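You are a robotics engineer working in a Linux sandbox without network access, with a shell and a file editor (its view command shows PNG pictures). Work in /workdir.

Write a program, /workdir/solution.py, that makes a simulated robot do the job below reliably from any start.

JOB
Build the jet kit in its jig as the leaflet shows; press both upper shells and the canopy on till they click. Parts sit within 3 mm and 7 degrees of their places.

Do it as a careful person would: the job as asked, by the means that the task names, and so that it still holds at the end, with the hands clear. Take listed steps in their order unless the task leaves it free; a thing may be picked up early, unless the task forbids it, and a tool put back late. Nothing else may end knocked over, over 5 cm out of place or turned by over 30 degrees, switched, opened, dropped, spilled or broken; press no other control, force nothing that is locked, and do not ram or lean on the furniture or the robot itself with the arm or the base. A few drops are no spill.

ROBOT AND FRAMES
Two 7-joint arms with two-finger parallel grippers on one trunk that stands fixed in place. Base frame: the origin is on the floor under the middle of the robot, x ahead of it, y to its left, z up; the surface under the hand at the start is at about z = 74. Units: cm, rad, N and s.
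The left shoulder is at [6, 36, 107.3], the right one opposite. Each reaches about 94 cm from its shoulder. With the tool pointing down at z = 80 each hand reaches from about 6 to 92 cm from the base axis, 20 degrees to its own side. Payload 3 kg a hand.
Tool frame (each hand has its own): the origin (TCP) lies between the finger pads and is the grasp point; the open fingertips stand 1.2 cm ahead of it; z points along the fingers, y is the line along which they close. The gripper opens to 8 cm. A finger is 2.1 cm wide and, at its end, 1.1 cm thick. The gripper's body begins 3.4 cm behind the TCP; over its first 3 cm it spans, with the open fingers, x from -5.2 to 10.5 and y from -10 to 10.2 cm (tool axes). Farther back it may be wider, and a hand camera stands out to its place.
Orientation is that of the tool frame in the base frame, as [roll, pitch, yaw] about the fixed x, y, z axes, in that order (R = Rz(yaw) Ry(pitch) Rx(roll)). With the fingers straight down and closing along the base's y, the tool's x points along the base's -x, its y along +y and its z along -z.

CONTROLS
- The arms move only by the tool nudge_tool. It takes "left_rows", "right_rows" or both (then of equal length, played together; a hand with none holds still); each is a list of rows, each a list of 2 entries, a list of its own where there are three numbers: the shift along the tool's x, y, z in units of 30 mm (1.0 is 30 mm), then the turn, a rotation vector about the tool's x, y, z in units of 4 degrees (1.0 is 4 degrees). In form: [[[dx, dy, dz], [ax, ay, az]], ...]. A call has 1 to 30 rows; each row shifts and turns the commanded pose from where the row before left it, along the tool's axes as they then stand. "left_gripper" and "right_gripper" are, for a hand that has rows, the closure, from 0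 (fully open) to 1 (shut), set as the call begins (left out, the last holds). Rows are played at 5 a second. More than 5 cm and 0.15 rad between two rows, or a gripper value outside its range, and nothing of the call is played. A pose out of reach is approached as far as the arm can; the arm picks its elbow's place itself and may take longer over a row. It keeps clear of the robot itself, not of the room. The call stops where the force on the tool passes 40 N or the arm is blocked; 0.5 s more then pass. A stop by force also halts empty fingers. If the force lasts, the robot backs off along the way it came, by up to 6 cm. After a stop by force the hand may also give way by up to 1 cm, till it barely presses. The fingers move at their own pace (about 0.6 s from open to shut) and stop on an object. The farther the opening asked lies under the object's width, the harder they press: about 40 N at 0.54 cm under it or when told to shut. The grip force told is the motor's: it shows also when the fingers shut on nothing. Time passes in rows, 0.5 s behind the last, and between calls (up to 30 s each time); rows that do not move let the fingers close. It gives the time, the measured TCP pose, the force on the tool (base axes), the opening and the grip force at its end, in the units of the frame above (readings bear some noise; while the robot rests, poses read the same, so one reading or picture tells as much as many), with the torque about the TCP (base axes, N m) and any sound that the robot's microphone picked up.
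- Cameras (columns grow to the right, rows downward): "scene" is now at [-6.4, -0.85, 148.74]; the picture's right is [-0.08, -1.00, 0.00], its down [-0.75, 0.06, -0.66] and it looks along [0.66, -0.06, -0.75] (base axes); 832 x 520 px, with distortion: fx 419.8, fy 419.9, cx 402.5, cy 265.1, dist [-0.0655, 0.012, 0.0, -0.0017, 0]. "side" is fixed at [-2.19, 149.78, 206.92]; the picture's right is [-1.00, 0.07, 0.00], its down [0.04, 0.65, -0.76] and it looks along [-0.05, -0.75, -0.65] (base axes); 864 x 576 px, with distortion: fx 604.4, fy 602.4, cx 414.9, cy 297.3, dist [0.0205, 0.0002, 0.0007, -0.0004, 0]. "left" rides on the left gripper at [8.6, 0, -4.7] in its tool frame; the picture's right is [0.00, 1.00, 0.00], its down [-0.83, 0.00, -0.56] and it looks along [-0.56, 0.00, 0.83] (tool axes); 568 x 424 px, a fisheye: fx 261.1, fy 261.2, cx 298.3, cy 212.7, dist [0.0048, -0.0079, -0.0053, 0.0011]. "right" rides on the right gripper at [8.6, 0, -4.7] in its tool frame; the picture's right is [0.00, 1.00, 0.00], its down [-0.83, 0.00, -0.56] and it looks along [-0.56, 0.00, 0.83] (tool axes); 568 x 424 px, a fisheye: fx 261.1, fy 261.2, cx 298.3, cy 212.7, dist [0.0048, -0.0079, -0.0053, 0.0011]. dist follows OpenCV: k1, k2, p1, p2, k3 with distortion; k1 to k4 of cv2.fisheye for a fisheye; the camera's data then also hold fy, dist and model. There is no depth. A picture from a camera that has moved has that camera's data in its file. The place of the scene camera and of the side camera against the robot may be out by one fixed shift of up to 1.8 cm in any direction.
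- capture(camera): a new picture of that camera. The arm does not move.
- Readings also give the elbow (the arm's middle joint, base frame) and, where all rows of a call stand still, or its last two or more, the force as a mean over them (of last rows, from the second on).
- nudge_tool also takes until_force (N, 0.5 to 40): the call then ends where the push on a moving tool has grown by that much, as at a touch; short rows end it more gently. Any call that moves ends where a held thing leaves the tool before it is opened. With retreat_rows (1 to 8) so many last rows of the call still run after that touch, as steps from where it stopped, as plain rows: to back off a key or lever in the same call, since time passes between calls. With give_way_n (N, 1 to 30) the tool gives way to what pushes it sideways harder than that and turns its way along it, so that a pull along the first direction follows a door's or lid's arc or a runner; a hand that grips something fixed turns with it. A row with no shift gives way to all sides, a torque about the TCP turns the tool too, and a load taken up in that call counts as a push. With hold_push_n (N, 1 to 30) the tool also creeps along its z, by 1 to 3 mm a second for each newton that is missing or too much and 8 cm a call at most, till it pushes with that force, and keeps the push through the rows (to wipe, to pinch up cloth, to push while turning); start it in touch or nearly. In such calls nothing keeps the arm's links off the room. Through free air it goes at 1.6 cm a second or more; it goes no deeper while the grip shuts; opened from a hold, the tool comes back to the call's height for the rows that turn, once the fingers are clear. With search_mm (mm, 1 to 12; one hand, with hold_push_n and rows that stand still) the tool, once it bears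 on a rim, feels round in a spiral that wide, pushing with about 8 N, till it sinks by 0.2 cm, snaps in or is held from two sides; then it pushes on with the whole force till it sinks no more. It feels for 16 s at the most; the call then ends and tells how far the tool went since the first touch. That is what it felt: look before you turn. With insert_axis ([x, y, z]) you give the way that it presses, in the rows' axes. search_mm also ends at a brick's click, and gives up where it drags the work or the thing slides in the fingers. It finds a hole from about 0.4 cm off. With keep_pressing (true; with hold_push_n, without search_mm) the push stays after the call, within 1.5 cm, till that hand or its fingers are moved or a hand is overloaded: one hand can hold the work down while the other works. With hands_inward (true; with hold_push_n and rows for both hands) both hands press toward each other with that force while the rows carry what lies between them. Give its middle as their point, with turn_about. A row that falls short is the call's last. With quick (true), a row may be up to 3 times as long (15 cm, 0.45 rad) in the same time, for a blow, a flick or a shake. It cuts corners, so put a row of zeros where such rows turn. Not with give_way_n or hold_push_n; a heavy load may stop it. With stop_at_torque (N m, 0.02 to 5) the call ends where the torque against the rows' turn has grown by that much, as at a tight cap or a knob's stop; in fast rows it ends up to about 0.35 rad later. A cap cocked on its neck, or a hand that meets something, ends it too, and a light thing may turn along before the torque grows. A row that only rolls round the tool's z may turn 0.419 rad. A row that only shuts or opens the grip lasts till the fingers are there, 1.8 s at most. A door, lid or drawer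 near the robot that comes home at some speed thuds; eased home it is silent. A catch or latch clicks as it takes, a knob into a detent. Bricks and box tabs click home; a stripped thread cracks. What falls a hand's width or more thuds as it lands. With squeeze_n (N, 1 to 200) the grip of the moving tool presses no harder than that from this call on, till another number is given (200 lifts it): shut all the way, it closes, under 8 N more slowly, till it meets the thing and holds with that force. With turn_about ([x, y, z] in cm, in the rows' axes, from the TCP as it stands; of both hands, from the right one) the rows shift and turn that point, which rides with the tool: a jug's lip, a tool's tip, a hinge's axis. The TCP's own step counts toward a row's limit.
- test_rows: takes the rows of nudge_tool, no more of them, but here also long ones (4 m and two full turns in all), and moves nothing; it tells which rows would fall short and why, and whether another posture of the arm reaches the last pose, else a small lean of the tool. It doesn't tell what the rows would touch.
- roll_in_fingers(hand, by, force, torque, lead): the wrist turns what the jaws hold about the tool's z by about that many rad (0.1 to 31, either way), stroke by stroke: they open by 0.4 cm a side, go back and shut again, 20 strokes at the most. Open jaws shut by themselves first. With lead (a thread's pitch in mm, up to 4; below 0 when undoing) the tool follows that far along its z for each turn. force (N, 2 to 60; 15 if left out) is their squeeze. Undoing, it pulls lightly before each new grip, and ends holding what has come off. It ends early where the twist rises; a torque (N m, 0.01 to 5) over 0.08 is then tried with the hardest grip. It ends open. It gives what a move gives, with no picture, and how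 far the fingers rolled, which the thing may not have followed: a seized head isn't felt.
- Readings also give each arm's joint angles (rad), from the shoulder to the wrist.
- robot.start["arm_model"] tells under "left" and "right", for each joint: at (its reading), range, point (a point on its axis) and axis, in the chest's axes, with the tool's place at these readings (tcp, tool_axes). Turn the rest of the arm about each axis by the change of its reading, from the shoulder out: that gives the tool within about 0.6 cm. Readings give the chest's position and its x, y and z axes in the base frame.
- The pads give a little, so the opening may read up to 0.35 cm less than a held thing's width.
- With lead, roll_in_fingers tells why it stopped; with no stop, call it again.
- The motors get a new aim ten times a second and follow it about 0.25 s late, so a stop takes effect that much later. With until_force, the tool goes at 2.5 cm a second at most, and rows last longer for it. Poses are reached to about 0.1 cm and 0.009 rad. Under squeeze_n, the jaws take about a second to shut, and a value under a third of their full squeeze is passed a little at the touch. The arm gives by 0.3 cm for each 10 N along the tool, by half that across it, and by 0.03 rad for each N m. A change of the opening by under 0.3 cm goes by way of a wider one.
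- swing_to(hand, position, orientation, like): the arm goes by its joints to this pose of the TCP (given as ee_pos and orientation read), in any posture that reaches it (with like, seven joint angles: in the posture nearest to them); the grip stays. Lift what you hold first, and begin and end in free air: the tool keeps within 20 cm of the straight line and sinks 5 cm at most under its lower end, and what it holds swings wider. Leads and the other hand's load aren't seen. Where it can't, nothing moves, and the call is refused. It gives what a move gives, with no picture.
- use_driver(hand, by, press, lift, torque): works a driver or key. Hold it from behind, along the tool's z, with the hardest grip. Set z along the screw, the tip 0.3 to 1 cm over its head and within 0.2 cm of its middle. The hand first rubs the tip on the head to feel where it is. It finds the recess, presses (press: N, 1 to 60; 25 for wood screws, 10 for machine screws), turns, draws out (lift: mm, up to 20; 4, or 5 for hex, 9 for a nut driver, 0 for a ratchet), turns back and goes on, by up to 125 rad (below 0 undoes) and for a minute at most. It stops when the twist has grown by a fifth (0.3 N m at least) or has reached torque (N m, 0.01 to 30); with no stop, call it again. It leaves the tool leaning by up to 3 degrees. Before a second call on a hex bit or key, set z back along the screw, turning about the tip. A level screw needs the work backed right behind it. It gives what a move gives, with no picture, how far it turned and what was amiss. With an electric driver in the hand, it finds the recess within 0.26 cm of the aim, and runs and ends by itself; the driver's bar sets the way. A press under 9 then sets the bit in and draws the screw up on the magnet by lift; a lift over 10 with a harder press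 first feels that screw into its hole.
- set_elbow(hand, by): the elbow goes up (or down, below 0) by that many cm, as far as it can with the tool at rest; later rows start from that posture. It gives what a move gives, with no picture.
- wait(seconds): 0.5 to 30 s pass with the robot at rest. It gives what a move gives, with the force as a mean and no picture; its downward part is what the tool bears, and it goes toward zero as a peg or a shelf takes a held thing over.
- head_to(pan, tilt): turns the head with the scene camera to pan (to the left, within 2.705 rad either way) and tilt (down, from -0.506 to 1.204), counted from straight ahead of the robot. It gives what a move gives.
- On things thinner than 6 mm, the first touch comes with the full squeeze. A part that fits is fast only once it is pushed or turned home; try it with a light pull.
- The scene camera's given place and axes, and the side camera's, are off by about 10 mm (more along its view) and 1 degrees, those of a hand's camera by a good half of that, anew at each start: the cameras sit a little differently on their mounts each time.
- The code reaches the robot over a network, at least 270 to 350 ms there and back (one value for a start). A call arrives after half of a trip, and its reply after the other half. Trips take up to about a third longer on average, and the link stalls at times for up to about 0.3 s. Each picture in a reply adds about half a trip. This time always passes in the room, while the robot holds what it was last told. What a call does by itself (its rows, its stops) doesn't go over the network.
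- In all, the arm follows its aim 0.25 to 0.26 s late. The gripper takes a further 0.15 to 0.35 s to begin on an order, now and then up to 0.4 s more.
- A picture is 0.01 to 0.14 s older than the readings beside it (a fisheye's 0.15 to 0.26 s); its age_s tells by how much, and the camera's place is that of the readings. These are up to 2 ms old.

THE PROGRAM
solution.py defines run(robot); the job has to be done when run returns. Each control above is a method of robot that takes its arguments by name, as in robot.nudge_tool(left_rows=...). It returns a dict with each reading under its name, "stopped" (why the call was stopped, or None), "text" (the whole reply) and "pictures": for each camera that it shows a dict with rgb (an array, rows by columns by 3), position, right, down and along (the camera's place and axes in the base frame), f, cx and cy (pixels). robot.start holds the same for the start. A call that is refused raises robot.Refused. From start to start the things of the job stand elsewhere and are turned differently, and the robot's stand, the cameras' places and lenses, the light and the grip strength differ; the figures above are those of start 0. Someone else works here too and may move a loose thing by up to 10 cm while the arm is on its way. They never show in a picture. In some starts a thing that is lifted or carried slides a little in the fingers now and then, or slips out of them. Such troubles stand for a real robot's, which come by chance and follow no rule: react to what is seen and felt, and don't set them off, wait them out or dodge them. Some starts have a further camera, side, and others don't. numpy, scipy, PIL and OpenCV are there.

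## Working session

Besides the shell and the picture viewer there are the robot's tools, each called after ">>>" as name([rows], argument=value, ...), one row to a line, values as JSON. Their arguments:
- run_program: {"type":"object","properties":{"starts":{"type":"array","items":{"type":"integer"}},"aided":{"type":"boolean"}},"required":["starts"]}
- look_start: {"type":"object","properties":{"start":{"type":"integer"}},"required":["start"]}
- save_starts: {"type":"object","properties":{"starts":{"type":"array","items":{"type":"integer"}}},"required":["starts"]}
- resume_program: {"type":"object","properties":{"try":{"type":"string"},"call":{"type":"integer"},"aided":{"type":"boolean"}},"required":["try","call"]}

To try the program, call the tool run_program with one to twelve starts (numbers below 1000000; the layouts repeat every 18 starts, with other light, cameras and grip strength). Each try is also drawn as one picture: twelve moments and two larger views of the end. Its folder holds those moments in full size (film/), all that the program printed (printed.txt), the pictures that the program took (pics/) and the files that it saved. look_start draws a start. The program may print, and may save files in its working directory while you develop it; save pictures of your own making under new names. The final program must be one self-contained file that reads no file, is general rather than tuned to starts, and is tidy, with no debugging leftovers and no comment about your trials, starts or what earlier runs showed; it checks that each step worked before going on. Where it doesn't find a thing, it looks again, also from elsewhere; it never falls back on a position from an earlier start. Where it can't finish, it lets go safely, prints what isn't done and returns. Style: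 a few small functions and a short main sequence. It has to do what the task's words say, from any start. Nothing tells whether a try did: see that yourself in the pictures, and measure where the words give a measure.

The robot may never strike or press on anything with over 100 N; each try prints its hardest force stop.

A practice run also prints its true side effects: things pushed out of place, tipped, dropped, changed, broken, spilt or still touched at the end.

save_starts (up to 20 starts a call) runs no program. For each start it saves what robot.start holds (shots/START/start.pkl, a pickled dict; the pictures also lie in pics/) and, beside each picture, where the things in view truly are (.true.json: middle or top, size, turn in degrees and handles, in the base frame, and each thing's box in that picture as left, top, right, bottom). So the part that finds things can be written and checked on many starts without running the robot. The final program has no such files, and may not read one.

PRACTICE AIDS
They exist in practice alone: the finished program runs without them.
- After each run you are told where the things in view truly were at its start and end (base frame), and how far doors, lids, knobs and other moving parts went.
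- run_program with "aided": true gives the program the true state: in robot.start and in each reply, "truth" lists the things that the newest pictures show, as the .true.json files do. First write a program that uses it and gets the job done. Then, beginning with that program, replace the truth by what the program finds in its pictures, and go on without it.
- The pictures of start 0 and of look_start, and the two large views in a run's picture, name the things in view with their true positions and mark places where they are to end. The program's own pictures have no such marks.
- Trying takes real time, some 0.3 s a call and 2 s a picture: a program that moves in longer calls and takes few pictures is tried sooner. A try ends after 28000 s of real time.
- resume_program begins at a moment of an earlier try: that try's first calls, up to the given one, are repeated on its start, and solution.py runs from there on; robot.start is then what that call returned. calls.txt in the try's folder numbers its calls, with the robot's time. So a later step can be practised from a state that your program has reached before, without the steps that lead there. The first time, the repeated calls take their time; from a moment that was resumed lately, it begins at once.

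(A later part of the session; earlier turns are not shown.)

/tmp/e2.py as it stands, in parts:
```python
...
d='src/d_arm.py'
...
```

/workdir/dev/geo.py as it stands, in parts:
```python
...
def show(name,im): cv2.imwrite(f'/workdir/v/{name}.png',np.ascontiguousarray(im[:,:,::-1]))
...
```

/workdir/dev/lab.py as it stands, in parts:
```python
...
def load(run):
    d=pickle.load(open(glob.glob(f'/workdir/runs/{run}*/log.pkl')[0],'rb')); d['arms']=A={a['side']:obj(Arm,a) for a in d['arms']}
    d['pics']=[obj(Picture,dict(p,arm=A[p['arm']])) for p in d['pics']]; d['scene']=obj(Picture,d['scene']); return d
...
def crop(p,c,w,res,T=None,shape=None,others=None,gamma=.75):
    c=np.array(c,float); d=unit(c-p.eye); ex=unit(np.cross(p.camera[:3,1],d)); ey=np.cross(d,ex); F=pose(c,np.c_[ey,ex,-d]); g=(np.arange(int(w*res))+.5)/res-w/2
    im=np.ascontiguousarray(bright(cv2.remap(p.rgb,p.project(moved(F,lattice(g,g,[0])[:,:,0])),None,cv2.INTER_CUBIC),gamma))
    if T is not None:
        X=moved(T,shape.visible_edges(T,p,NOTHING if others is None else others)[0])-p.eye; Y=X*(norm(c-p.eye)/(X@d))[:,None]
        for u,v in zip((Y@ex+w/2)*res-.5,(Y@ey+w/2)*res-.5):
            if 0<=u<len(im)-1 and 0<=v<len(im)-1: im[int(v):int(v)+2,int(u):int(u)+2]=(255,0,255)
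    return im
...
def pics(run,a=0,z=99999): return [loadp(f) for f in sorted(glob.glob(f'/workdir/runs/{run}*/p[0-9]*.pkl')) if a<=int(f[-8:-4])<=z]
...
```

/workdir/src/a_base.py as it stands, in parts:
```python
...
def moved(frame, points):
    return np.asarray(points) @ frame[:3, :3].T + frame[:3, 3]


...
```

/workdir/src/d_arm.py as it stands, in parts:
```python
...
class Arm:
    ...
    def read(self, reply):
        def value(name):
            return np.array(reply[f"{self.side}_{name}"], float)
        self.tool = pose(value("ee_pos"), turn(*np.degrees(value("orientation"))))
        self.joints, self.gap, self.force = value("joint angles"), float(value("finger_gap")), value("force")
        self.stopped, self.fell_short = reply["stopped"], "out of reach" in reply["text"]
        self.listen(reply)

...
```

```bash
cd /workdir && cat src/h_bench.py src/j_plan.py
```

```text
# ---------------------------------------------------------------- the bench, and moving about over it

def rim(corners, z):
    ring = corners[[[0, 0], [1, 0], [1, 1], [0, 1], [0, 0]], (0, 1)]
    points = np.vstack([np.linspace(a, b, int(norm(b - a) / .4)) for a, b in zip(ring, ring[1:])])
    return np.c_[points, np.full(len(points), z)]


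MAT_RIM = rim(MAT_CORNERS, 0)
SURROUNDINGS = np.vstack([rim(TABLE_CORNERS, -MAT_THICKNESS),
                          [(x, 20 + .66 * z, z - MAT_THICKNESS) for x in range(-18, 30) for z in range(26)]])
WALL = 71.5
TALLEST_LOOSE = 3.5
MAT_PULL = 10.0


@dataclass(eq=False)
class Thing:
    """A part, where it is (None if that isn't known), and the step that it fulfils once it is fitted."""
    kind: str
    where: np.ndarray = None
    step: Step = None

    @property
    def shape(self):
        return SHAPES[self.kind]

    @property
    def centre(self):
        return moved(self.where, self.shape.centre)

    @property
    def cloud(self):
        return moved(self.where, self.shape.cloud)


class Bench:
    """The arms, the frames of the mat and the table, and all things on them."""

    def __init__(self, robot):
        self.robot, self.sounds = robot, []
        self.arms = [Arm(robot, side, self.sounds) for side in ("left", "right")]
        self.mat = self.table = pose((62, 0, 75), turn(z=-90))
        self.fixtures, self.hull = Thing("fixtures"), Thing("hull")
        self.parts = [Thing(step.kind) for step in LEAFLET]
        self.pulled, self.doubt = False, None

    def known(self, *without):
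        return [thing for thing in [self.fixtures, self.hull, *self.parts] if thing.where is not None and thing not in without]

    def loose(self, *without):
        return [thing for thing in self.known(self.fixtures, self.hull, *without) if not thing.step]

    def host(self, step):
        return next(thing for thing in [self.hull, *self.parts] if thing.kind == step.host)

    def place(self, step):
        host = self.host(step)
        frame = host.where if host is self.hull or host.step else self.place(next(s for s in LEAFLET if s.kind == host.kind))
        return frame @ pose(step.at)

    def is_done(self, step):
        return any(thing.step is step for thing in self.parts)

    def unlatched(self):
        """How many of the fitted parts that should click are not latched, going by the snaps and pops heard."""
        latches = sum(thing.step.clicks for thing in self.parts if thing.step)
        return max(0, latches - self.sounds.count("snap") + self.sounds.count("pop"))

    def rides_on_mat(self, thing):
        points = moved(inv(self.mat), thing.cloud)
        return points[:, 2].min() > -.2 and within(MAT_CORNERS, points.mean(0))

    def on_jet(self, where, shape):
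        x, y, z = moved(inv(self.hull.where) @ where, shape.centre)
        return bool(z > DECK and -16 < x < 24 and abs(y) < 14)

    def shift_mat(self, mat):
        for thing in [thing for thing in self.known() if self.rides_on_mat(thing)]:
            thing.where = mat @ inv(self.mat) @ thing.where
        self.mat = mat

    def carry_jet(self, hull):
        for thing in [thing for thing in self.parts if thing.step] + [self.hull]:
            thing.where = hull @ inv(self.hull.where) @ thing.where

    def ground(self, points):
        """The height of what lies under points: the mat, the table or the floor."""
        table = np.where(within(TABLE_CORNERS, moved(inv(self.table), points)), self.table[2, 3] - MAT_THICKNESS, 0)
        return np.where(within(MAT_CORNERS, moved(inv(self.mat), points)), self.mat[2, 3], table)

    def obstacles(self, *without):
        return np.vstack([moved(self.mat, MAT_RIM), moved(self.table, SURROUNDINGS), *(t.cloud for t in self.known(*without))])

    def in_the_way(self, point, *without):
        """The triangles of the things that may hide what is near a point."""
        triangles = np.concatenate([NOTHING, *(moved(thing.where, thing.shape.triangles) for thing in self.known(*without))])
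        sizes = norm(np.ptp(triangles, axis=1), axis=1)
        return triangles[(norm(triangles.mean(1) - point, axis=1) < 9 + sizes / 2) & (sizes > .5)]

    def room(self, tool, boxes, cloud, most):
        """The clearance of boxes that ride on the tool, up to a limit."""
        corners, wrist = moved(tool, box_corners(boxes)), moved(inv(self.table) @ tool, (0, 0, -21))
        free = min((corners[..., 2] - self.ground(corners)).min(),
                   WALL - max(moved(inv(self.table), corners)[..., 0].max(), wrist[0] + 12))
        return min(free, distance_to(boxes, moved(inv(tool), cloud), most)) if free > 0 else 0

    def route(self, arm, target, boxes, cloud):
        """Poses that lead up, round in the arm's natural way, and down to a target, no higher than is safe."""
        (goal,), _ = arm.postures([target])
        arc = arm.chain(np.linspace(arm.joints, goal, 60))[0]
        shares = np.linspace(0, 1, 60)[:, None]
        errors = (1 - shares) * difference(arc[0], arm.aim) + shares * difference(arc[-1], target)
        arc = np.array([frame @ twist(error) for frame, error in zip(arc, errors)])
        arc[:, 2, 3] = np.linspace(arm.aim[2, 3], target[2, 3], 60)
        for height in np.arange(arc[:, 2, 3].min(), self.mat[2, 3] + 45, 1.5):
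            arc[:, 2, 3] = np.maximum(arc[:, 2, 3], height)
            lowest = (arc[:, 2, :3] @ box_corners(boxes).reshape(-1, 3).T + arc[:, 2, 3:]).min()
            if lowest > self.mat[2, 3] + TALLEST_LOOSE and all(self.room(tool, boxes, cloud, 2) > 1.5 for tool in arc[::2]):
                break
        return list(arc)

    def travel(self, arm, target, **options):
        """Take a hand, and the thing that it holds, through free air to a pose."""
        for other in self.arms:
            if other is not arm:
                self.park(other)
        boxes = hand_boxes(0, max(arm.gap, options.get("opening", 0)))
        if arm.load:
            held = moved(arm.held, arm.load.shape.corners)
            boxes = np.concatenate([boxes, [(held.min(0), held.max(0))]])
        arc = self.route(arm, target, boxes, self.obstacles(arm.load))
        if arm.follow(paced([arm.aim, arc[0]]) + paced(arc) + paced([arc[-1], target]), **options):
            return
        if not arm.stopped:
            arm.glide(self.aloft(arm.aim))
        if arm.stopped or not (arm.swing(self.aloft(target)) and arm.glide(target)):
            arm.mishaps.append(target)
            raise Trouble(f"the {arm.side} hand did not get through")

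    def aloft(self, tool):
        return shifted(tool, UP * max(0, self.mat[2, 3] + 22 - tool[2, 3]))

    def park(self, arm):
        if norm((arm.aim - arm.parking)[:3, 3]) < 1:
            return
        arc = self.route(arm, arm.parking, hand_boxes(0, arm.gap), self.obstacles())
        arm.follow(paced([arm.aim, arc[0]]) + paced(arc[:30]))
        if not arm.swing(arm.parking) and not (arm.glide(shifted(arm.aim, 10 * UP)) and arm.swing(arm.parking)):
            raise Trouble(f"the {arm.side} arm cannot get out of the way")

    def easiest(self, tools, opening):
        """Of some tool poses, the one that an arm takes with the least strain and with room for its hand, and that arm."""
        cloud = self.obstacles()
        tools = [tool for tool in tools if self.room(tool, hand_boxes(opening, opening), cloud, .3) > .04]
        strains = np.array([arm.postures(tools)[1] + (arm.aim is arm.parking) / 2 for arm in self.arms if tools])
        if not np.isfinite(strains).any():
            raise NoRoom("no hand gets to where it is needed")
        arm, tool = np.unravel_index(strains.argmin(), strains.shape)
        return self.arms[arm], tools[tool]

    def viewpoint(self, arm, eye, point, spin=None):
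        """A free tool pose with the camera at the eye and the point in plain view, or None; spin is a wish for its yaw."""
        turns = np.array(list(itertools.product(range(0, 360, 15), (0, 18, 34))))
        tools = np.array([pose(axes=turn(z=yaw) @ turn(y=pitch) @ FINGERS_DOWN) for yaw, pitch in turns])
        tools[:, :3, 3] = eye - tools[:, :3, :3] @ arm.mount[:3, 3]
        rays = unit((inv(tools @ arm.mount) @ np.r_[point, 1])[:, :3])
        off = np.hypot(np.degrees(np.arcsin(rays[:, 0])) / 45, (np.degrees(np.arctan2(rays[:, 1], rays[:, 2])) + 17) / 20)
        joints, strain = arm.postures(tools)
        detour = np.abs(joints - arm.joints).sum(1) if spin is None else np.abs((turns[:, 0] - spin + 180) % 360 - 180) / 30
        costs, cloud = np.where(off < 1, strain + off ** 2 + detour, np.inf), self.obstacles()
        return next((tools[i] for i in costs.argsort() if costs[i] < np.inf
                     and self.room(tools[i], hand_boxes(0, FULL_OPENING), cloud, 3) > 2), None)

    def view(self, arm, eye, point, spin=None):
        """A list with the picture of a point from an eye, empty if the camera cannot get there."""
        tool = self.viewpoint(arm, eye, point, spin)
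        if tool is None:
            return []
        try:
            self.travel(arm, tool, opening=FULL_OPENING)
        except Trouble:
            return []
        return [arm.picture()]

    def handiest(self, point):
        """The arm that is best placed to work at a point."""
        def awkwardness(arm):
            reach = norm((point - arm.shoulder)[:2])
            return max(reach - 65, 0) + 3 * max(38 - reach, 0) + 8 * (arm.aim[2, 3] > arm.parking[2, 3] - 1) + reach / 100
        return min(self.arms, key=awkwardness)

    def views_of(self, point, height, count=3, arm=None):
        """Pictures of a point from several sides."""
        arm, pictures = arm or self.handiest(point), []
        inward = unit((arm.shoulder - point) * (1, 1, 0))
        for yaw, aside, above in ((115, .6, 1), (0, .6, 1), (-115, .6, 1), (0, 0, 1.1), (70, .8, 1), (-70, .8, 1), (180, .6, 1),
                                  (0, 1, 1.1), (0, .5, 1.5), (60, .7, 1.5), (-60, .7, 1.5)):
            if len(pictures) < count:
                pictures += self.view(arm, point + height * (turn(z=yaw) @ inward * aside + above * UP), point)
        return pictures


def paced(path):
    """Poses along a path, a row apart, that end with a pause; none if the path leads nowhere."""
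    steps = np.array([difference(a, b) for a, b in zip(path, path[1:])])
    rows = np.r_[0, np.cumsum(np.maximum(norm(steps[:, :3], axis=1) / 4, norm(steps[:, 3:], axis=1) / .13) + 1e-9)]
    places = np.interp(np.linspace(0, rows[-1], int(rows[-1]) + 2)[1:], rows, np.arange(len(path)) * (1 - 1e-9))
    return [path[int(at)] @ twist(steps[int(at)] * (at % 1)) for at in places] + [path[-1]] if rows[-1] > 1e-4 else []


# ---------------------------------------------------------------- choosing grips and places

SHOVE = 5


@dataclass
class Plan:
    """An arm and a grip that take a part from a start to a goal, and the shift from there to where its last stroke begins."""
    arm: Arm
    grip: Grip
    start: np.ndarray
    goal: np.ndarray
    stroke: np.ndarray
    cost: float = 0

    def stations(self):
        taken, left = self.start @ self.grip.tool, self.goal @ self.grip.tool
        return [taken, left, shifted(left, self.stroke), shifted(taken, 5 * UP), shifted(left, self.stroke + 3 * UP)]


def families(kind, start, goal):
    """The grips, in lists of like ones, with which the tool points down both at a start and at a goal."""
    for same, pinch, lean in itertools.product(symmetries(kind), PINCHES[kind], range(0, 360, 6)):
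        downward = -np.array([(start @ same)[2, :3], goal[2, :3]]) @ pinch.axes(lean)[:, 2]
        if downward.min() > .45:
            for family in grips(kind, pinch, lean):
                yield start @ same, family, 4 * (1 - downward).sum()


def tightness(bench, plan, clouds):
    """A cost for the lack of room round the hand at both ends of a plan; infinite where it does not fit."""
    (taken, left, begun, *_), width, cost = plan.stations(), plan.grip.width, 0
    for tool, cloud, play, least in ((left, clouds[1], 0, .08), (taken, clouds[0], LEAST_PLAY, .12), (begun, clouds[1], 0, .1),
                                     (left, clouds[1], LEAST_PLAY, 0)):
        room = bench.room(tool, hand_boxes(width, width + play), cloud, .6)
        if room < least:
            return np.inf
        cost += .2 / (room + .05) - .2 / .65
    return cost


def grazed(bench, thing):
    """The nozzles stand just a finger's thickness apart, so a finger that holds one may graze the other."""
    return [other for other in bench.parts if other.step and other.kind == thing.kind == "nozzle"]


def best_plan(bench, thing, start, goal, stroke=UP):
    """The easiest way to take a thing from one pose to another in one grip, or None."""
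    choices, plans = list(families(thing.kind, start, goal)), []
    for arm in bench.arms if choices else ():
        stations = [Plan(arm, family[0], begin, goal, stroke).stations() for begin, family, _ in choices]
        strains = arm.postures(np.reshape(stations, (-1, 4, 4)))[1].reshape(len(choices), -1).max(1)
        plans += [Plan(arm, grip, begin, goal, stroke, strain + leaning + grip.cost)
                  for strain, (begin, family, leaning) in zip(strains, choices) if strain < np.inf for grip in family]
    cloud, best, least = bench.obstacles(thing, *grazed(bench, thing)), None, np.inf
    offsets = [cloud - moved(end, PINCHES[thing.kind][0].middle) for end in (start, goal)]
    clouds = [cloud[(norm(offset, axis=1) < 20) & (offset[:, 2] > -2.5 - norm(offset, axis=1) / 3)] for offset in offsets]
    for plan in sorted(plans, key=lambda plan: plan.cost):
        if plan.cost < least:
            plan.cost += tightness(bench, plan, clouds)
        if plan.cost < least and np.isfinite(plan.arm.postures(plan.stations())[1]).all():
            best, least = plan, plan.cost
    return best


def fitting_plan(bench, thing, start, step):
    goal = bench.place(step)
    return best_plan(bench, thing, start, goal, -goal[:3, :3] @ step.way * (step.depth + 1))


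def room_map(bench, thing):
    """A function that tells how far points (in the mat's frame) are from other things and from the jet to be."""
    def cells(points):
        return tuple(np.moveaxis(np.clip((points[..., :2] + (80, 40)) / CELL, 0, np.subtract(free.shape, 1)).astype(int), -1, 0))
    taken = np.vstack([moved(bench.table, SURROUNDINGS), *(other.cloud for other in bench.known(thing)),
                       *(moved(bench.place(step), SHAPES[step.kind].cloud) for step in LEAFLET if "wing" not in step.kind)])
    free = np.ones((int(160 / CELL), int(80 / CELL)), np.uint8)
    free[cells(moved(inv(bench.mat), taken))] = 0
    room = cv2.distanceTransform(free, cv2.DIST_L2, 3) * CELL
    return lambda points: room[cells(points)]


def open_places(bench, thing, start, rest):
    """Clear places on the mat, or on the table to its left, where a part can lie in a rest; the handiest first."""
    room_at, now, found = room_map(bench, thing), inv(bench.mat) @ start, []
    spots = lattice(np.arange(-53, 46), np.arange(-15, 16), [0]).reshape(-1, 3)
    spots[:, 2] = bench.ground(moved(bench.mat, spots)) - bench.mat[2, 3]
    spots = spots[spots[:, 2] > -2]
    rest = shifted(rest, -moved(rest, thing.shape.centre) * (1, 1, 0))
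    corners, shadow = moved(rest, thing.shape.corners), moved(rest, thing.shape.cloud) * (1, 1, 0)
    shadow = shadow[np.unique((shadow / .6).round(), axis=0, return_index=True)[1]]
    heading = Rotation.from_matrix(now[:3, :3] @ rest[:3, :3].T).as_quat()
    bother = (norm(spots - moved(inv(bench.mat), (55, 0, 75)), axis=1) / 20 - spots[:, 2] / 2
              + norm(spots - moved(now, thing.shape.centre), axis=1) / 25)
    for yaw in range(-180, 180, 30):
        axes = turn(z=yaw + np.degrees(2 * np.arctan2(heading[2], heading[3])))
        on_mat = within(MAT_CORNERS, spots[:, None] + corners[corners[:, 2] < .2] @ axes.T, .6).all(1)
        beside = spots[:, 0] + (corners @ axes[0]).max() < MAT_CORNERS[0, 0] - 1.5
        least = room_at(spots[:, None] + shadow @ axes.T).min(1) * (on_mat | beside)
        costs = np.where(least > 1.1, 2 / np.clip(least, .1, 4) + abs(yaw) / 150 + bother, np.inf)
        for _ in range(4):
            best = costs.argmin()
            found.append((costs[best], bench.mat @ pose(spots[best], axes) @ rest))
            costs[norm(spots - spots[best], axis=1) < 8] = np.inf
    return [where for cost, where in sorted(found, key=lambda entry: entry[0]) if cost < np.inf]


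def interim_plan(bench, thing, start, step, moves=3):
    """The first of a few moves that leave a part in an open place so that it can be fitted from there, or None."""
    if not best_plan(bench, thing, start, start) or not fitting_plan(bench, thing, bench.place(step), step):
        return None
    upright, *others = rests(thing.kind)
    tries = [(upright, tilt) for tilt in ((0, 8, 16) if start[2, 2] < .7 else (0,)) if start[2, 2] > -.5]
    if start[2, 2] < .7 and moves > 1:
        tries += [(rest, 12) for rest in others if rest[2, 2] > start[2, 2] + .5]
        tries += [(max(others, key=lambda rest: rest[2, :3] @ start[2, :3]), 0)] * (moves == 3)
    for rest, tilt in tries:
        found, enough, sequels = [], 4 if rest is upright and moves == 3 else 1, 0
        for goal in open_places(bench, thing, start, rest)[:24]:
            plan = len(found) < enough and sequels < 8 and best_plan(bench, thing, start, tipped_back(thing, start, goal, tilt))
            sequel = plan and (fitting_plan(bench, thing, goal, step) if rest is upright else
                               interim_plan(bench, thing, goal, step, moves - 1))
            sequels += bool(plan) and rest is not upright
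            if sequel:
                plan.cost += sequel.cost + norm(goal[:3, 3] - start[:3, 3]) / 20
                found.append(plan)
        if found:
            return min(found, key=lambda plan: plan.cost)
    return None


def tipped_back(thing, start, goal, angle):
    """A resting pose tipped a little toward the way that the thing lies now, so that the hand has less far to turn."""
    axis = unit(np.cross(goal[:3, :3] @ start[2, :3], UP))
    tipped = pose(goal[:3, 3], Rotation.from_rotvec(np.radians(angle) * axis).as_matrix() @ goal[:3, :3])
    return shifted(tipped, UP * (moved(goal, thing.shape.corners)[:, 2].min() - moved(tipped, thing.shape.corners)[:, 2].min()))


def shoves(bench, thing):
    """Ways to push a part toward open ground, or to tip one up that lies on its side, with tool poses to begin at."""
    cloud, points, on_side = bench.obstacles(thing), thing.cloud, abs(thing.where[2, 2]) < .5
    others, tall = KDTree(cloud), KDTree(cloud[cloud[:, 2] > bench.mat[2, 3] + 4])
    low, high = points[:, 2].min() + .2, max(points[:, 2].min() + .2, points[:, 2].max() - .8)
    ways = [way for way in (turn(z=heading)[:, 0] for heading in range(0, 360, 20))
            if all(others.query(points + far * way)[0].min() > .08 * far for far in range(1, SHOVE + 1))]
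    ways.sort(key=lambda way: 30 * on_side * way @ thing.where[:3, 2] - min(tall.query(thing.centre + SHOVE * way)[0], 12))
    for way, level in itertools.product(ways, (high,) if on_side else (low, high)):
        offsets = points - thing.centre
        behind = (offsets[np.abs(offsets @ np.cross(UP, way)) < 1.9] @ way).min() - PAD_HALF_WIDTH - .6
        at, heading = np.r_[(thing.centre + behind * way)[:2], level + FINGERTIP], np.degrees(np.arctan2(way[1], way[0]))
        tools = [pose(at, turn(z=heading + yaw) @ FINGERS_DOWN) for yaw in (0, 180)]
        yield way, [tool for tool in tools if bench.room(shifted(tool, SHOVE * way), hand_boxes(0, 0), cloud, .3) > .1]
```

```bash
cd /workdir && grep -h -B4 -A1 -E '!! Trying again, as the (ballast|intake|fingers did not|engine|left hand|fin )' runs/035_start{91,94,95,103,104}/notes.txt | grep -v -E 'misfit|located' | cut -c1-140; echo; grep -h -E ' held (ballast|intake)' runs/03[345]*/notes.txt | awk '{print $3,$4,$5}' | sort | tr '\n' ';'
```

```text
90 plan left w1.7 tcp[-0.    0.    2.05] lean0/0 c2.1 from[16.4 -7.7 -0. ]
103 gap ballast -0.04 (0.4 0.8 0.2) [0.06 -0.01 0.04|-0.1 0.0 0.2]
104 held ballast 0.42 0.14 [0.04 -0.00 0.02|-0.0 -0.5 0.1]
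104 !! Trying again, as the ballast does not sit in the fingers as it should.
118 review ballast q0.43 0.15
--
86 plan right w1.7 tcp[-0.    0.    2.05] lean0/0 c1.8 from[ -6.3 -14.8   0. ]
101 gap ballast -1.73 (0.1 -0.6 -0.5) [0.03 0.06 0.03|0.2 -0.4 0.1]
102 !! Trying again, as the fingers did not close on the ballast.
116 review ballast q0.00 0.29
--
52 plan left w2.6 tcp[-0.   0.   2.1] lean0/0 c1.1 from[-29.3  -5.6  -0. ]
63 gap tub -2.58 (0.5 -0.2 -0.4) [-0.07 -0.08 0.03|0.1 -0.2 0.2]
64 !! Trying again, as the fingers did not close on the tub.
78 review tub q0.00 0.51
--
144 plan left w1.7 tcp[-0.    0.    2.05] lean0/0 c1.8 from[-3.3 14.9  0. ]
152 gap ballast -0.07 (0.3 0.8 -0.1) [0.03 0.03 0.00|-0.1 0.2 -0.2]
153 held ballast 0.31 0.13 [0.05 -0.00 0.02|0.0 0.0 0.0]
153 !! Trying again, as the ballast does not sit in the fingers as it should.
167 review ballast q0.41 0.06
--
391 plan left w6.6 tcp[-0.  -0.   1.1] lean0/0 c2.2 from[ 21. -11.   1.]
399 gap engine -0.15 (-0.1 -0.1 -0.6) [0.03 0.00 -0.02|-0.1 -0.2 -0.3]
400 held engine 0.57 0.57 [0.02 -0.05 0.01|-0.0 -0.1 -0.3]
401 !! Trying again, as the engine did not come up.
415 review engine q0.09 0.29
--
427 plan left w6.6 tcp[-0.  -0.   1.1] lean0/0 c2.2 from[ 20.9 -11.    1. ]
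441 gap engine -0.16 (0.4 0.1 -0.6) [-0.04 0.02 -0.02|0.1 0.0 0.0]
442 held engine 0.69 0.49 [-0.00 0.07 0.02|0.0 -0.1 0.0]
444 STOP nudge_tool stopped in row 10 (left hand): the held thing left the tool; the commanded pose is now the measured one 
444 !! Trying again, as the left hand did not get through.
458 review engine q0.11 0.41
--
811 rub [0.02 -0.03 0.26|0.2 -0.2 -0.0] (1.2 -0.2 2.5)
812 touch fin [0.02 -0.02 0.26|0.0 -0.2 -0.0] (-0.6 1.0 1.0)
813 settle [0.00 -0.05 0.26|0.1 -0.2 -0.2] (1.4 0.4 3.4)
814 touch fin [-0.01 -0.01 0.27|0.0 -0.2 -0.2] (0.5 0.5 0.7)
815 !! Trying again, as the fin does not go in.
836 review nozzle q0.38 0.13
--
639 via nozzle left w2.6 tcp[ 1.29 -0.41  0.9 ] lean6/6 c5.6 from[ 27.8 -12.4   1.1]
650 gap nozzle -0.02 (-0.5 -1.2 0.2) [0.03 0.00 -0.03|-0.2 0.2 -0.2]
651 held nozzle 0.41 0.43 [0.01 -0.00 0.02|-0.0 0.1 -0.1]
653 STOP nudge_tool stopped in row 10 (left hand): the held thing left the tool; the commanded pose is now the measured one 
653 !! Trying again, as the left hand did not get through.
667 review nozzle q0.40 0.27
--
86 plan left w1.7 tcp[-0.    0.    2.05] lean0/0 c1.8 from[  5.5 -12.7  -0. ]
98 gap ballast -0.05 (0.7 0.4 0.1) [0.07 0.02 0.04|0.1 -0.2 0.0]
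99 held ballast 0.46 0.09 [0.02 -0.02 0.02|-0.0 -0.1 0.1]
99 !! Trying again, as the ballast does not sit in the fingers as it should.
113 review ballast q0.45 0.11
--
119 plan left w1.7 tcp[-0.    0.    2.05] lean0/0 c3.3 from[  5.4 -12.7  -0. ]
130 gap ballast -0.07 (0.7 -0.3 -1.2) [-0.04 0.01 -0.01|0.3 -0.4 -0.0]
131 held ballast 0.46 0.10 [0.07 -0.01 0.04|0.1 -0.0 -0.0]
131 !! Trying again, as the ballast does not sit in the fingers as it should.
145 review ballast q0.45 0.08
--
259 via intake left w1.5 tcp[0.9  0.   3.21] lean24/24 c8.0 from[-5.  13.8 -0. ]
270 gap intake -0.11 (-0.3 -0.6 -0.6) [-0.01 -0.04 0.00|-0.0 -0.3 0.1]
271 held intake 0.46 0.11 [0.00 -0.01 0.02|-0.0 -0.7 -0.1]
271 !! Trying again, as the intake does not sit in the fingers as it should.
285 review intake q0.58 0.14

ballast 0.23 0.09;ballast 0.31 0.13;ballast 0.37 0.17;ballast 0.39 0.44;ballast 0.41 0.18;ballast 0.41 0.33;ballast 0.42 0.14;ballast 0.46 0.09;ballast 0.46 0.10;ballast 0.46 0.28;ballast 0.49 0.31;ballast 0.52 0.22;ballast 0.53 0.46;ballast 0.53 0.84;ballast 0.54 0.41;ballast 0.56 0.38;ballast 0.58 0.16;ballast 0.58 0.40;ballast 0.67 0.87;ballast 0.69 0.82;ballast 0.71 0.49;ballast 0.76 0.67;ballast 0.81 0.39;intake 0.30 0.59;intake 0.37 0.24;intake 0.38 0.19;intake 0.39 0.28;intake 0.39 0.37;intake 0.40 0.35;intake 0.43 0.25;intake 0.43 0.35;intake 0.44 0.80;intake 0.45 0.48;intake 0.46 0.11;intake 0.46 0.36;intake 0.46 0.38;intake 0.46 0.49;intake 0.48 0.28;intake 0.48 0.87;intake 0.48 0.87;intake 0.49 0.50;intake 0.49 0.62;intake 0.49 0.62;intake 0.49 0.78;intake 0.50 0.55;intake 0.50 0.65;intake 0.51 0.55;intake 0.51 0.70;intake 0.52 0.56;intake 0.53 0.43;intake 0.54 0.79;intake 0.55 0.77;intake 0.57 0.31;intake 0.57 0.44;intake 0.57 0.60;intake 0.58 0.73;intake 0.59 0.73;intake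 0.61 0.70;
```

```bash
cd /workdir && sed -n '/^def likeness/,/^def /p;/^def matched/,/^def /p;/^def apart/,/^def /p;/^def best_of/,/^def /p' src/f_find.py | head -70
```

```text
def apart(kind, first, second):
    """How far the corners of a part lie apart, at most, between two poses."""
    corners = spread_out(SHAPES[kind].corners, 16)
    return min(norm(moved(first @ same, corners) - moved(second, corners), axis=1).max() for same in symmetries(kind))


def likeness(shape, where, pictures, mat, others=NOTHING):
def likeness(shape, where, pictures, mat, others=NOTHING):
    """How well the colours in the pictures agree with the paints of a shape."""
    chosen, agreed, total = spread_out(np.arange(len(shape.skin)), 400), 0, 1e-6
    for picture in pictures:
        seen = chosen[shape.in_sight(shape.skin[chosen], where, picture, others)]
        if len(seen):
            points = moved(where, shape.skin[seen])
            facing = np.abs(dot(unit(points - picture.eye), shape.normals[seen] @ where[:3, :3].T))
            columns, rows = picture.project(points).round().astype(int).T
            odds = odds_table()[picture.tones(mat)[rows, columns], shape.paints[seen]]
            agreed, total = agreed + facing @ odds / 255, total + facing.sum()
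    return agreed / total


@dataclass
class Match:
    where: np.ndarray
    quality: float


def nearest(pictures, point, count=4):
def matched(kind, guess, pictures, mat, spread=(.5, .5, .4, 8, 8, 8), others=NOTHING):
    shape = SHAPES[kind]
    pictures = nearest(pictures, moved(guess, shape.centre))
    where, support = refine(shape, guess, pictures, spread, others=others)
    upright = where[2, 2] > .8 or kind in ROUND
    return Match(where, support * likeness(shape, where, pictures, mat, others) * (1 if upright else .85))


def best_of(matches):
def best_of(matches):
    return max(matches, key=lambda match: match.quality, default=Match(np.eye(4), 0))


def exposure(shape, where, pictures, others):
```

```bash
cd /workdir && sed -n '/def tones/,/^    def /p' src/c_pic.py | head -30; sed -n '/^def odds_table/,/^def /p' src/*.py | head -24; python3 - <<'E'
exec(open('/workdir/dev/lab.py').read())
ims=[]
for r,n in (('035_start91',104),('035_start95',153),('035_start104',99),('035_start104',131),('035_start104',271),('035_start103',651)):
    p=pics(r,n,n)[0]; d=pickle.load(open(glob.glob(f'/workdir/runs/{r}/p{n:04d}.pkl')[0],'rb'))
    T=p.tool@d['held']; s=p.arm.load.shape
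    ims.append(crop(p,moved(T,s.centre),8,40,T,s))
show('a',np.vstack([np.hstack(ims[i:i+3]) for i in range(0,len(ims),3)]))
E
```

```text
    def tones(self, mat):
        """Each pixel's row in the table of tones, under the standard light."""
        if self.tone_rows is None:
            red, green, blue = np.moveaxis(np.log(cv2.blur(self.plain, (2, 2)) + np.float32(2)) + lighting(self, mat), -1, 0)
            steps = (np.dstack([(red + green + blue) / 3, red - green, blue - green]) - TONE_LOW) / TONE_STEP
            self.tone_rows = np.ravel_multi_index(steps.round().astype(int).T, TONE_COUNT, mode="clip").T.astype(np.int32)
        return self.tone_rows


@cache
def odds_table():
    """For each tone and paint, from 0 to 255: how much better that paint explains it than bare ground or chance."""
    seen = np.float32(TONE_LOW + TONE_STEP * lattice(*map(np.arange, TONE_COUNT)).reshape(-1, 3))
    density = np.column_stack([(1 + (((seen - tone[:3]) / tone[3:]) ** 2).sum(1) / 5) ** -4 / tone[3:].prod()
                               for tone in np.float32(list(TONES.values()))])
    rivals = np.column_stack([density[:, 2:].max(1)] * 2 + [density[:, :2].max(1)] * (len(PAINTS) - 2))
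    return np.uint8(255 * density / (density + rivals / 3 + 8))


def within(corners, points, margin=0.0):
    return ((points[..., :2] > corners[0] + margin) & (points[..., :2] < corners[1] - margin)).all(-1)


def lighting(picture, mat):
    """What to add to a picture's log colours so that mat and table look as they do under a standard light."""
    eye, span = moved(inv(mat), picture.eye), np.arange(-25, 25, .7)
    spots = lattice(eye[0] + span, eye[1] + span)
    view, shown = picture.plan_view(mat, eye[0] + span, eye[1] + span, -.3)
    on_mat = shown & within(MAT_CORNERS, spots, 1) & is_mat(view)
    on_table = shown & within(TABLE_CORNERS, spots, 1) & ~within(MAT_CORNERS, spots, -1) & (spots[..., 1] < 19)
def odds_table():
    """For each tone and paint, from 0 to 255: how much better that paint explains it than bare ground or chance."""
    seen = np.float32(TONE_LOW + TONE_STEP * lattice(*map(np.arange, TONE_COUNT)).reshape(-1, 3))
    density = np.column_stack([(1 + (((seen - tone[:3]) / tone[3:]) ** 2).sum(1) / 5) ** -4 / tone[3:].prod()
                               for tone in np.float32(list(TONES.values()))])
    rivals = np.column_stack([density[:, 2:].max(1)] * 2 + [density[:, :2].max(1)] * (len(PAINTS) - 2))
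    return np.uint8(255 * density / (density + rivals / 3 + 8))


def within(corners, points, margin=0.0):
```

View /workdir/v/a.png

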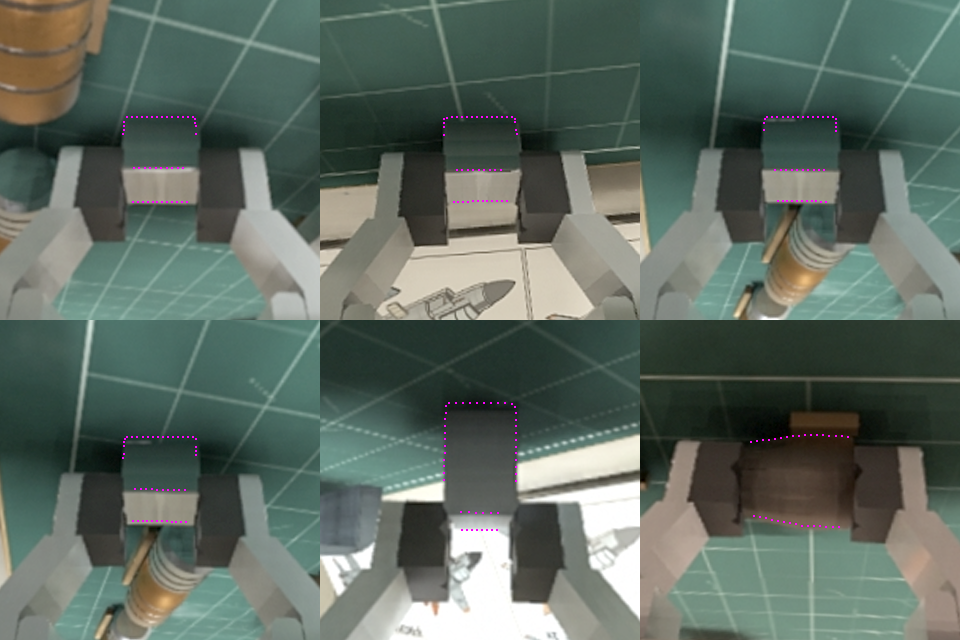

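```bash
cd /workdir && for r in runs/035_start{91,92,94,99,104}; do echo $r; awk '/--- 15/,/--- 17/' $r/notes.txt | grep -E 'touch|sits|---' | awk '{ if ($2=="touch") printf "%s ", substr($4,2); else if ($2=="sits") printf " => %s %s %s\n", $6,$7,$8 }'; done; ./lg 035_start95 770 880 | cut -c1-120 | grep -v -E 'settle|review' | head -40; sed -n '/^def nozzle/,/^def /p' src/b_shapes.py; grep -n -i -A3 'nozzle' src/b_shapes.py | head -30
```

```text
runs/035_start91
-0.07  => [0.00 0.03 -0.07|0.6
0.24 0.12  => [0.18 0.03 -0.04|0.1
runs/035_start92
-0.11  => [0.07 0.03 0.04|-0.2
1.52 0.27 0.26 0.17 0.20 0.17 0.17 0.14  => [0.19 0.05 -0.09|-0.5
runs/035_start94
-0.07  => [0.10 0.01 -0.13|-3.7
0.65 0.02  => [0.16 -0.03 0.09|-0.2
runs/035_start99
-0.08  => [0.10 0.02 -0.04|-1.3
0.21 0.17 0.17 0.15  => [0.18 -0.05 -0.07|-0.6
runs/035_start104
0.34 -0.09  => [0.01 0.01 -0.11|-0.4
0.64 0.08  => [0.10 0.03 -0.02|-0.1
770 touch fin [-0.04 0.04 0.30|-0.1 0.3 0.1] (0.3 -0.3 -0.1)
772 touch fin [-0.04 0.03 0.30|-0.1 0.3 0.1] (0.1 0.4 1.1)
773 rub [0.03 0.04 0.28|-0.0 0.3 0.1] (0.7 -0.3 3.6)
774 touch fin [0.03 0.03 0.30|-0.1 0.3 0.1] (0.0 0.6 1.8)
776 touch fin [-0.04 0.01 0.32|0.1 0.1 0.0] (0.8 0.7 1.7)
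777 rub [-0.00 -0.01 0.29|0.2 0.3 -0.0] (0.8 1.4 1.7)
778 touch fin [0.03 0.04 0.30|0.1 0.2 -0.0] (0.4 0.0 2.0)
780 touch fin [0.03 0.03 0.30|0.1 0.2 0.1] (-0.6 -0.2 2.0)
781 rub [0.04 0.01 0.29|0.2 -0.0 -0.0] (0.6 -2.0 5.5)
782 touch fin [0.04 0.02 0.30|0.1 0.2 -0.0] (1.0 0.3 3.3)
784 touch fin [0.04 0.01 0.30|0.1 0.2 0.1] (1.2 0.3 2.2)
785 rub [-0.08 -0.01 0.29|0.2 0.2 0.1] (1.0 0.9 2.9)
786 touch fin [-0.05 -0.04 0.30|0.2 0.2 -0.0] (1.7 0.0 2.1)
788 touch fin [-0.06 -0.01 0.30|0.1 0.2 0.1] (0.9 0.5 1.2)
790 track fin 48 q0.43 q0.56 [-0.15 0.04 0.06|-0.2 2.7 -0.7]
790 host [0.03 -0.05 0.00|0.0 -0.0 -0.3]
796 touch fin [0.01 0.03 1.11|0.1 0.1 -0.2] (0.6 -0.7 -0.6)
798 touch fin [-0.03 0.05 0.56|0.4 0.3 -0.2] (1.2 -0.3 -0.9)
799 HEARD ['heard: pop']
799 rub [0.10 0.03 0.28|0.0 0.2 -0.2] (0.4 -0.2 5.8)
800 HEARD ['heard: snap']
800 touch fin [0.04 0.04 0.29|0.1 0.4 -0.0] (2.3 2.3 0.8)
802 touch fin [0.03 0.07 0.30|-0.0 -0.3 -0.0] (1.4 0.3 1.8)
803 rub [-0.07 0.01 0.29|0.1 -0.2 -0.0] (1.7 1.4 2.2)
804 touch fin [-0.03 0.01 0.29|-0.0 -0.3 -0.2] (0.3 1.2 0.9)
806 touch fin [-0.03 0.02 0.30|0.0 -0.3 -0.0] (0.5 0.4 1.5)
807 HEARD ['heard: pop']
807 rub [-0.07 -0.13 0.27|-0.0 -0.2 -0.0] (-1.5 0.2 4.7)
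808 HEARD ['heard: snap']
808 touch fin [-0.03 -0.05 0.28|0.1 -0.3 -0.2] (0.2 -0.7 0.4)
810 touch fin [-0.03 -0.02 0.28|0.0 -0.2 -0.2] (0.2 0.2 1.6)
811 rub [0.02 -0.03 0.26|0.2 -0.2 -0.0] (1.2 -0.2 2.5)
812 touch fin [0.02 -0.02 0.26|0.0 -0.2 -0.0] (-0.6 1.0 1.0)
814 touch fin [-0.01 -0.01 0.27|0.0 -0.2 -0.2] (0.5 0.5 0.7)
815 !! Trying again, as the fin does not go in.
842 plan right w0.4 tcp[1.13 0.   3.99] lean12/12 c1.1 from[ 41.3 -13.    0. ]
854 gap fin -0.15 (-0.3 0.2 0.2) [-0.02 0.01 -0.01|-0.1 0.0 0.1]
855 held fin 0.59 0.64 [0.00 0.03 -0.00|0.0 -0.0 -0.9]
858 track fin 80 q0.65 q0.00 
862 touch fin [-0.02 0.11 0.77|-0.0 -0.2 0.0] (-0.5 0.0 -0.2)
def nozzle_bodies():
    return [turned([(1.5, .66), (0, .66), (0, 1.12), (1.08, 1.15), (2.59, .9), (2.59, .85), (1.6, .7)], "iron")]


def nose_bodies():
263:def nozzle_bodies():
264-    return [turned([(1.5, .66), (0, .66), (0, 1.12), (1.08, 1.15), (2.59, .9), (2.59, .85), (1.6, .7)], "iron")]
265-
266-
--
278:    "fin": Shape(fin_bodies()), "canopy": Shape(canopy_bodies()), "nozzle": Shape(nozzle_bodies(), .15),
279-    "nose cone": Shape(nose_bodies()),
280-    "starboard wing": Shape(wing_bodies(), .25), "port wing": Shape(mirrored(wing_bodies()), .25)}
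281-
--
283:ROUND = ("engine", "nozzle", "nose cone")
284-
285-
286-@cache
```

```bash
cd /workdir && grep -B1 -A3 -E '^[0-9]+ host' runs/03[2-5]*/notes.txt | grep -v -E 'settle|misfit' | sed 's#runs/##; s#/notes.txt##' | cut -c1-120 | head -50; echo; grep -h ' track ' runs/03[3-5]*/notes.txt | awk '{ for(i=1;i<=NF;i++) if ($i ~ /^q[0-9]/) {a=substr($i,2); b=substr($(i+1),2); if (a<0.5 || b>1.25*a) print; break} }' | cut -c1-110
```

```text
033_start72-215 track spar 138 q0.74 q0.00 
033_start72:215 host [-0.16 0.16 0.00|-0.0 0.0 -0.7]
033_start72-221 touch spar [-0.28 -0.01 0.47|-0.3 0.2 -0.1] (0.2 -0.1 0.6)
033_start72-223 touch spar [-0.26 -0.01 0.47|-0.3 0.2 -0.1] (-0.2 -0.5 0.5)
--
033_start72-309 track spar 137 q0.78 q0.00 
033_start72:309 host [-0.10 -0.22 -0.00|0.0 -0.0 0.6]
033_start72-315 touch spar [-0.02 0.06 0.49|-0.1 0.2 -0.1] (0.3 0.8 -0.1)
033_start72-317 touch spar [0.01 0.04 0.49|-0.1 0.2 -0.1] (-0.5 -0.8 0.9)
--
033_start72-402 track spar 199 q0.62 q0.61 [0.05 -0.02 -0.03|-0.4 -0.2 -0.4]
033_start72:402 host [0.05 0.02 0.00|0.0 0.0 0.7]
033_start72-408 touch spar [-0.04 0.01 0.50|-0.0 -0.1 0.1] (-0.3 -0.8 -0.3)
033_start72-410 touch spar [-0.02 0.03 0.48|-0.1 0.4 0.1] (0.5 -0.3 0.9)
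--
033_start72-497 track spar 198 q0.73 q0.00 
033_start72:497 host [0.03 0.04 -0.00|0.0 0.0 0.2]
033_start72-503 touch spar [-0.20 0.01 0.48|-0.3 0.2 -0.1] (0.2 -0.4 1.2)
033_start72-505 touch spar [-0.22 0.01 0.48|-0.3 0.3 -0.1] (-0.1 -0.1 0.8)
--
033_start72-588 track spar 138 q0.87 q0.00 
033_start72:588 host [-0.18 -0.18 0.00|-0.0 0.0 0.5]
033_start72-593 touch spar [0.01 0.04 0.50|0.1 0.1 -0.0] (0.2 -0.5 -0.1)
033_start72-595 touch spar [0.03 0.03 0.49|0.1 0.1 -0.0] (-0.5 0.1 0.8)
--
033_start72-707 track spar 135 q0.79 q0.00 
033_start72:707 host [-0.05 -0.19 0.00|0.0 0.0 0.2]
033_start72-713 touch spar [-0.02 0.08 0.92|0.2 -0.2 0.0] (0.3 -0.4 1.0)
033_start72-715 touch spar [0.01 0.12 0.44|0.2 -0.3 -0.1] (0.4 -0.9 -0.4)
--
033_start72-798 track spar 135 q0.74 q0.00 
033_start72:798 host [-0.02 0.29 0.00|-0.0 0.0 0.2]
033_start72-804 touch spar [-0.06 0.07 0.51|-0.1 0.0 -0.1] (-0.2 0.8 0.5)
033_start72-806 touch spar [-0.00 0.05 0.49|-0.1 0.0 -0.1] (0.3 0.6 1.3)
--
033_start85-375 track nozzle 29 q0.32 q0.64 [-0.46 0.01 -0.14|-0.0 -1.7 -0.4]
033_start85:375 host [-0.04 -0.10 0.00|-0.0 -0.0 -0.2]
033_start85-380 touch nozzle [0.07 0.00 -0.02|-0.1 -0.4 0.3] (-0.9 -0.2 0.3)
033_start85-388 sits nozzle q0.50 q0.46 [0.04 0.02 0.01|-2.1 5.2 0.1]
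--
033_start85-466 track nozzle 18 q0.57 q0.75 [-0.41 0.03 0.01|0.0 9.0 -0.3]
033_start85:466 host [0.02 0.02 0.00|0.0 -0.0 0.1]
033_start85-469 touch nozzle [0.52 -0.02 0.23|-0.3 0.2 0.0] (0.4 -0.4 -0.6)
033_start85-471 touch nozzle [0.51 -0.04 0.22|-0.3 0.2 -0.0] (-1.1 -1.0 -0.6)
--
033_start85-545 track nozzle 35 q0.57 q0.70 [-0.35 -0.01 -0.28|0.0 -7.1 0.1]
033_start85:545 host [-0.18 0.03 0.00|0.0 -0.0 0.2]
033_start85-549 touch nozzle [1.82 -0.03 -0.07|-0.2 -0.1 0.1] (0.0 0.2 0.1)
033_start85-551 touch nozzle [0.41 -0.04 0.03|-0.2 -0.1 0.1] (0.6 0.1 -0.6)
--

92 track tailplane 267 q0.47 q0.49 [-0.14 0.03 0.13|0.2 0.5 0.3]
427 track nozzle 70 q0.43 q0.46 [0.03 -0.01 -0.11|0.0 -2.2 -0.1]
375 track nozzle 29 q0.32 q0.64 [-0.46 0.01 -0.14|-0.0 -1.7 -0.4]
466 track nozzle 18 q0.57 q0.75 [-0.41 0.03 0.01|0.0 9.0 -0.3]
625 track nozzle 42 q0.45 q0.60 [-0.22 -0.00 0.09|-0.0 -3.3 -0.6]
70 track tub 225 q0.26 q0.58 [-0.03 -0.01 -0.32|-0.1 -0.2 0.0]
171 track seat 56 q0.39 q0.46 [-0.00 -0.09 0.04|-3.4 -0.4 -0.1]
291 track engine 74 q0.34 q0.48 [-0.00 0.02 0.06|-0.3 -0.1 0.6]
638 track fin 43 q0.47 q0.52 [0.42 -0.02 0.08|-0.0 -2.1 -0.3]
674 track fin 39 q0.40 q0.57 [-0.04 0.07 0.07|0.1 1.3 -1.5]
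773 track nozzle 69 q0.42 q0.44 [0.01 -0.01 -0.02|0.0 -0.1 0.1]
151 track seat 68 q0.51 q0.68 [-0.10 0.00 0.05|0.3 1.5 0.0]
460 track tailplane 248 q0.49 q0.51 [0.04 0.01 -0.03|-0.0 -0.7 0.0]
558 track front shell 242 q0.24 q0.58 [0.15 0.02 -0.03|0.1 -3.4 0.5]
836 track nose cone 79 q0.46 q0.57 [-0.02 -0.01 -0.05|0.1 0.1 -0.2]
66 track tub 225 q0.30 q0.63 [0.02 -0.00 -0.27|-0.1 -0.2 -0.2]
742 track front shell 247 q0.18 q0.72 [-0.03 -0.00 -0.39|-0.0 -0.6 0.1]
253 track intake 132 q0.17 q0.45 [-0.18 0.14 0.35|2.3 2.9 0.6]
279 track intake 132 q0.39 q0.69 [-0.12 -0.05 -0.13|-1.6 4.9 -1.4]
741 track nozzle 62 q0.48 q0.55 [-0.04 -0.03 0.06|0.0 -0.0 1.0]
980 track canopy 89 q0.40 q0.53 [-0.03 0.02 0.00|0.0 2.2 -0.5]
1069 track canopy 99 q0.44 q0.55 [0.00 0.00 0.07|-0.3 1.0 0.3]
69 track tub 234 q0.49 q0.48 [0.02 -0.00 -0.02|0.0 -0.2 -0.2]
140 track ballast 32 q0.49 q0.58 [-0.01 0.01 -0.01|-0.0 -0.4 0.0]
235 track seat 37 q0.32 q0.38 [-0.01 0.02 0.06|0.9 -0.6 0.3]
637 track rear shell 185 q0.17 q0.44 [0.25 -0.01 -0.45|0.3 -4.2 0.3]
680 track fin 52 q0.34 q0.51 [0.06 0.01 0.34|0.1 -0.4 1.4]
724 track fin 57 q0.39 q0.50 [-0.36 -0.03 0.35|-0.5 -0.2 0.4]
973 track nose cone 63 q0.35 q0.37 [0.06 -0.04 0.24|-0.4 -4.3 -0.4]
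673 track nozzle 66 q0.39 q0.44 [-0.02 -0.00 0.05|0.0 2.0 -0.2]
101 track ballast 37 q0.48 q0.67 [0.40 -0.01 -0.78|0.4 9.1 0.4]
370 track tailplane 291 q0.48 q0.48 [-0.10 0.02 0.06|0.1 0.7 0.5]
887 track port wing 132 q0.10 q0.28 [-0.11 0.36 0.17|1.6 0.8 0.2]
909 track port wing 132 q0.22 q0.35 [-0.01 -0.02 0.09|1.0 -0.1 -0.2]
974 track starboard wing 125 q0.48 q0.65 [-0.03 -0.03 0.04|-0.8 -0.2 0.1]
653 track fin 62 q0.31 q0.46 [-0.75 0.04 0.39|0.6 -0.8 0.7]
689 track fin 62 q0.32 q0.47 [-0.27 -0.15 -0.17|-2.1 0.5 1.5]
892 track nose cone 62 q0.34 q0.47 [0.05 0.01 0.52|0.1 -7.9 0.0]
393 track tailplane 222 q0.47 q0.49 [0.02 0.00 -0.03|0.0 -0.2 0.2]
616 track fin 56 q0.49 q0.65 [0.18 -0.11 -0.09|-1.5 -2.5 0.6]
289 track intake 119 q0.46 q0.62 [-0.01 0.09 0.00|3.8 -0.1 -0.4]
361 track engine 87 q0.46 q0.45 [0.01 -0.02 -0.01|-0.4 -0.8 0.6]
578 track rear shell 209 q0.25 q0.47 [0.18 -0.01 -0.34|0.5 -3.1 0.4]
837 track nose cone 60 q0.47 q0.47 [0.03 -0.00 0.03|0.1 -0.8 -0.1]
561 track tailplane 294 q0.12 q0.51 [-0.10 -0.01 -0.50|0.6 3.8 0.5]
650 track front shell 244 q0.37 q0.73 [0.08 0.01 -0.02|-0.4 -2.1 0.3]
691 track rear shell 238 q0.35 q0.61 [0.00 0.09 -0.27|2.4 -0.7 0.2]
764 track fin 48 q0.38 q0.52 [0.31 0.05 -0.33|0.7 0.2 -1.0]
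790 track fin 48 q0.43 q0.56 [-0.15 0.04 0.06|-0.2 2.7 -0.7]
963 track nozzle 63 q0.53 q0.68 [0.00 -0.01 -0.35|0.1 0.8 0.0]
237 track intake 112 q0.51 q0.66 [-0.02 0.08 -0.01|3.6 0.3 -0.3]
452 track tailplane 156 q0.45 q0.46 [-0.02 -0.00 0.02|-0.1 0.3 -0.1]
615 track rear shell 180 q0.25 q0.54 [0.19 0.02 -0.33|0.6 -3.6 0.1]
694 track fin 57 q0.46 q0.51 [0.13 -0.05 -0.02|-0.7 -1.8 1.2]
908 track nose cone 60 q0.49 q0.51 [0.02 -0.01 0.02|-0.1 -0.6 -0.1]
```

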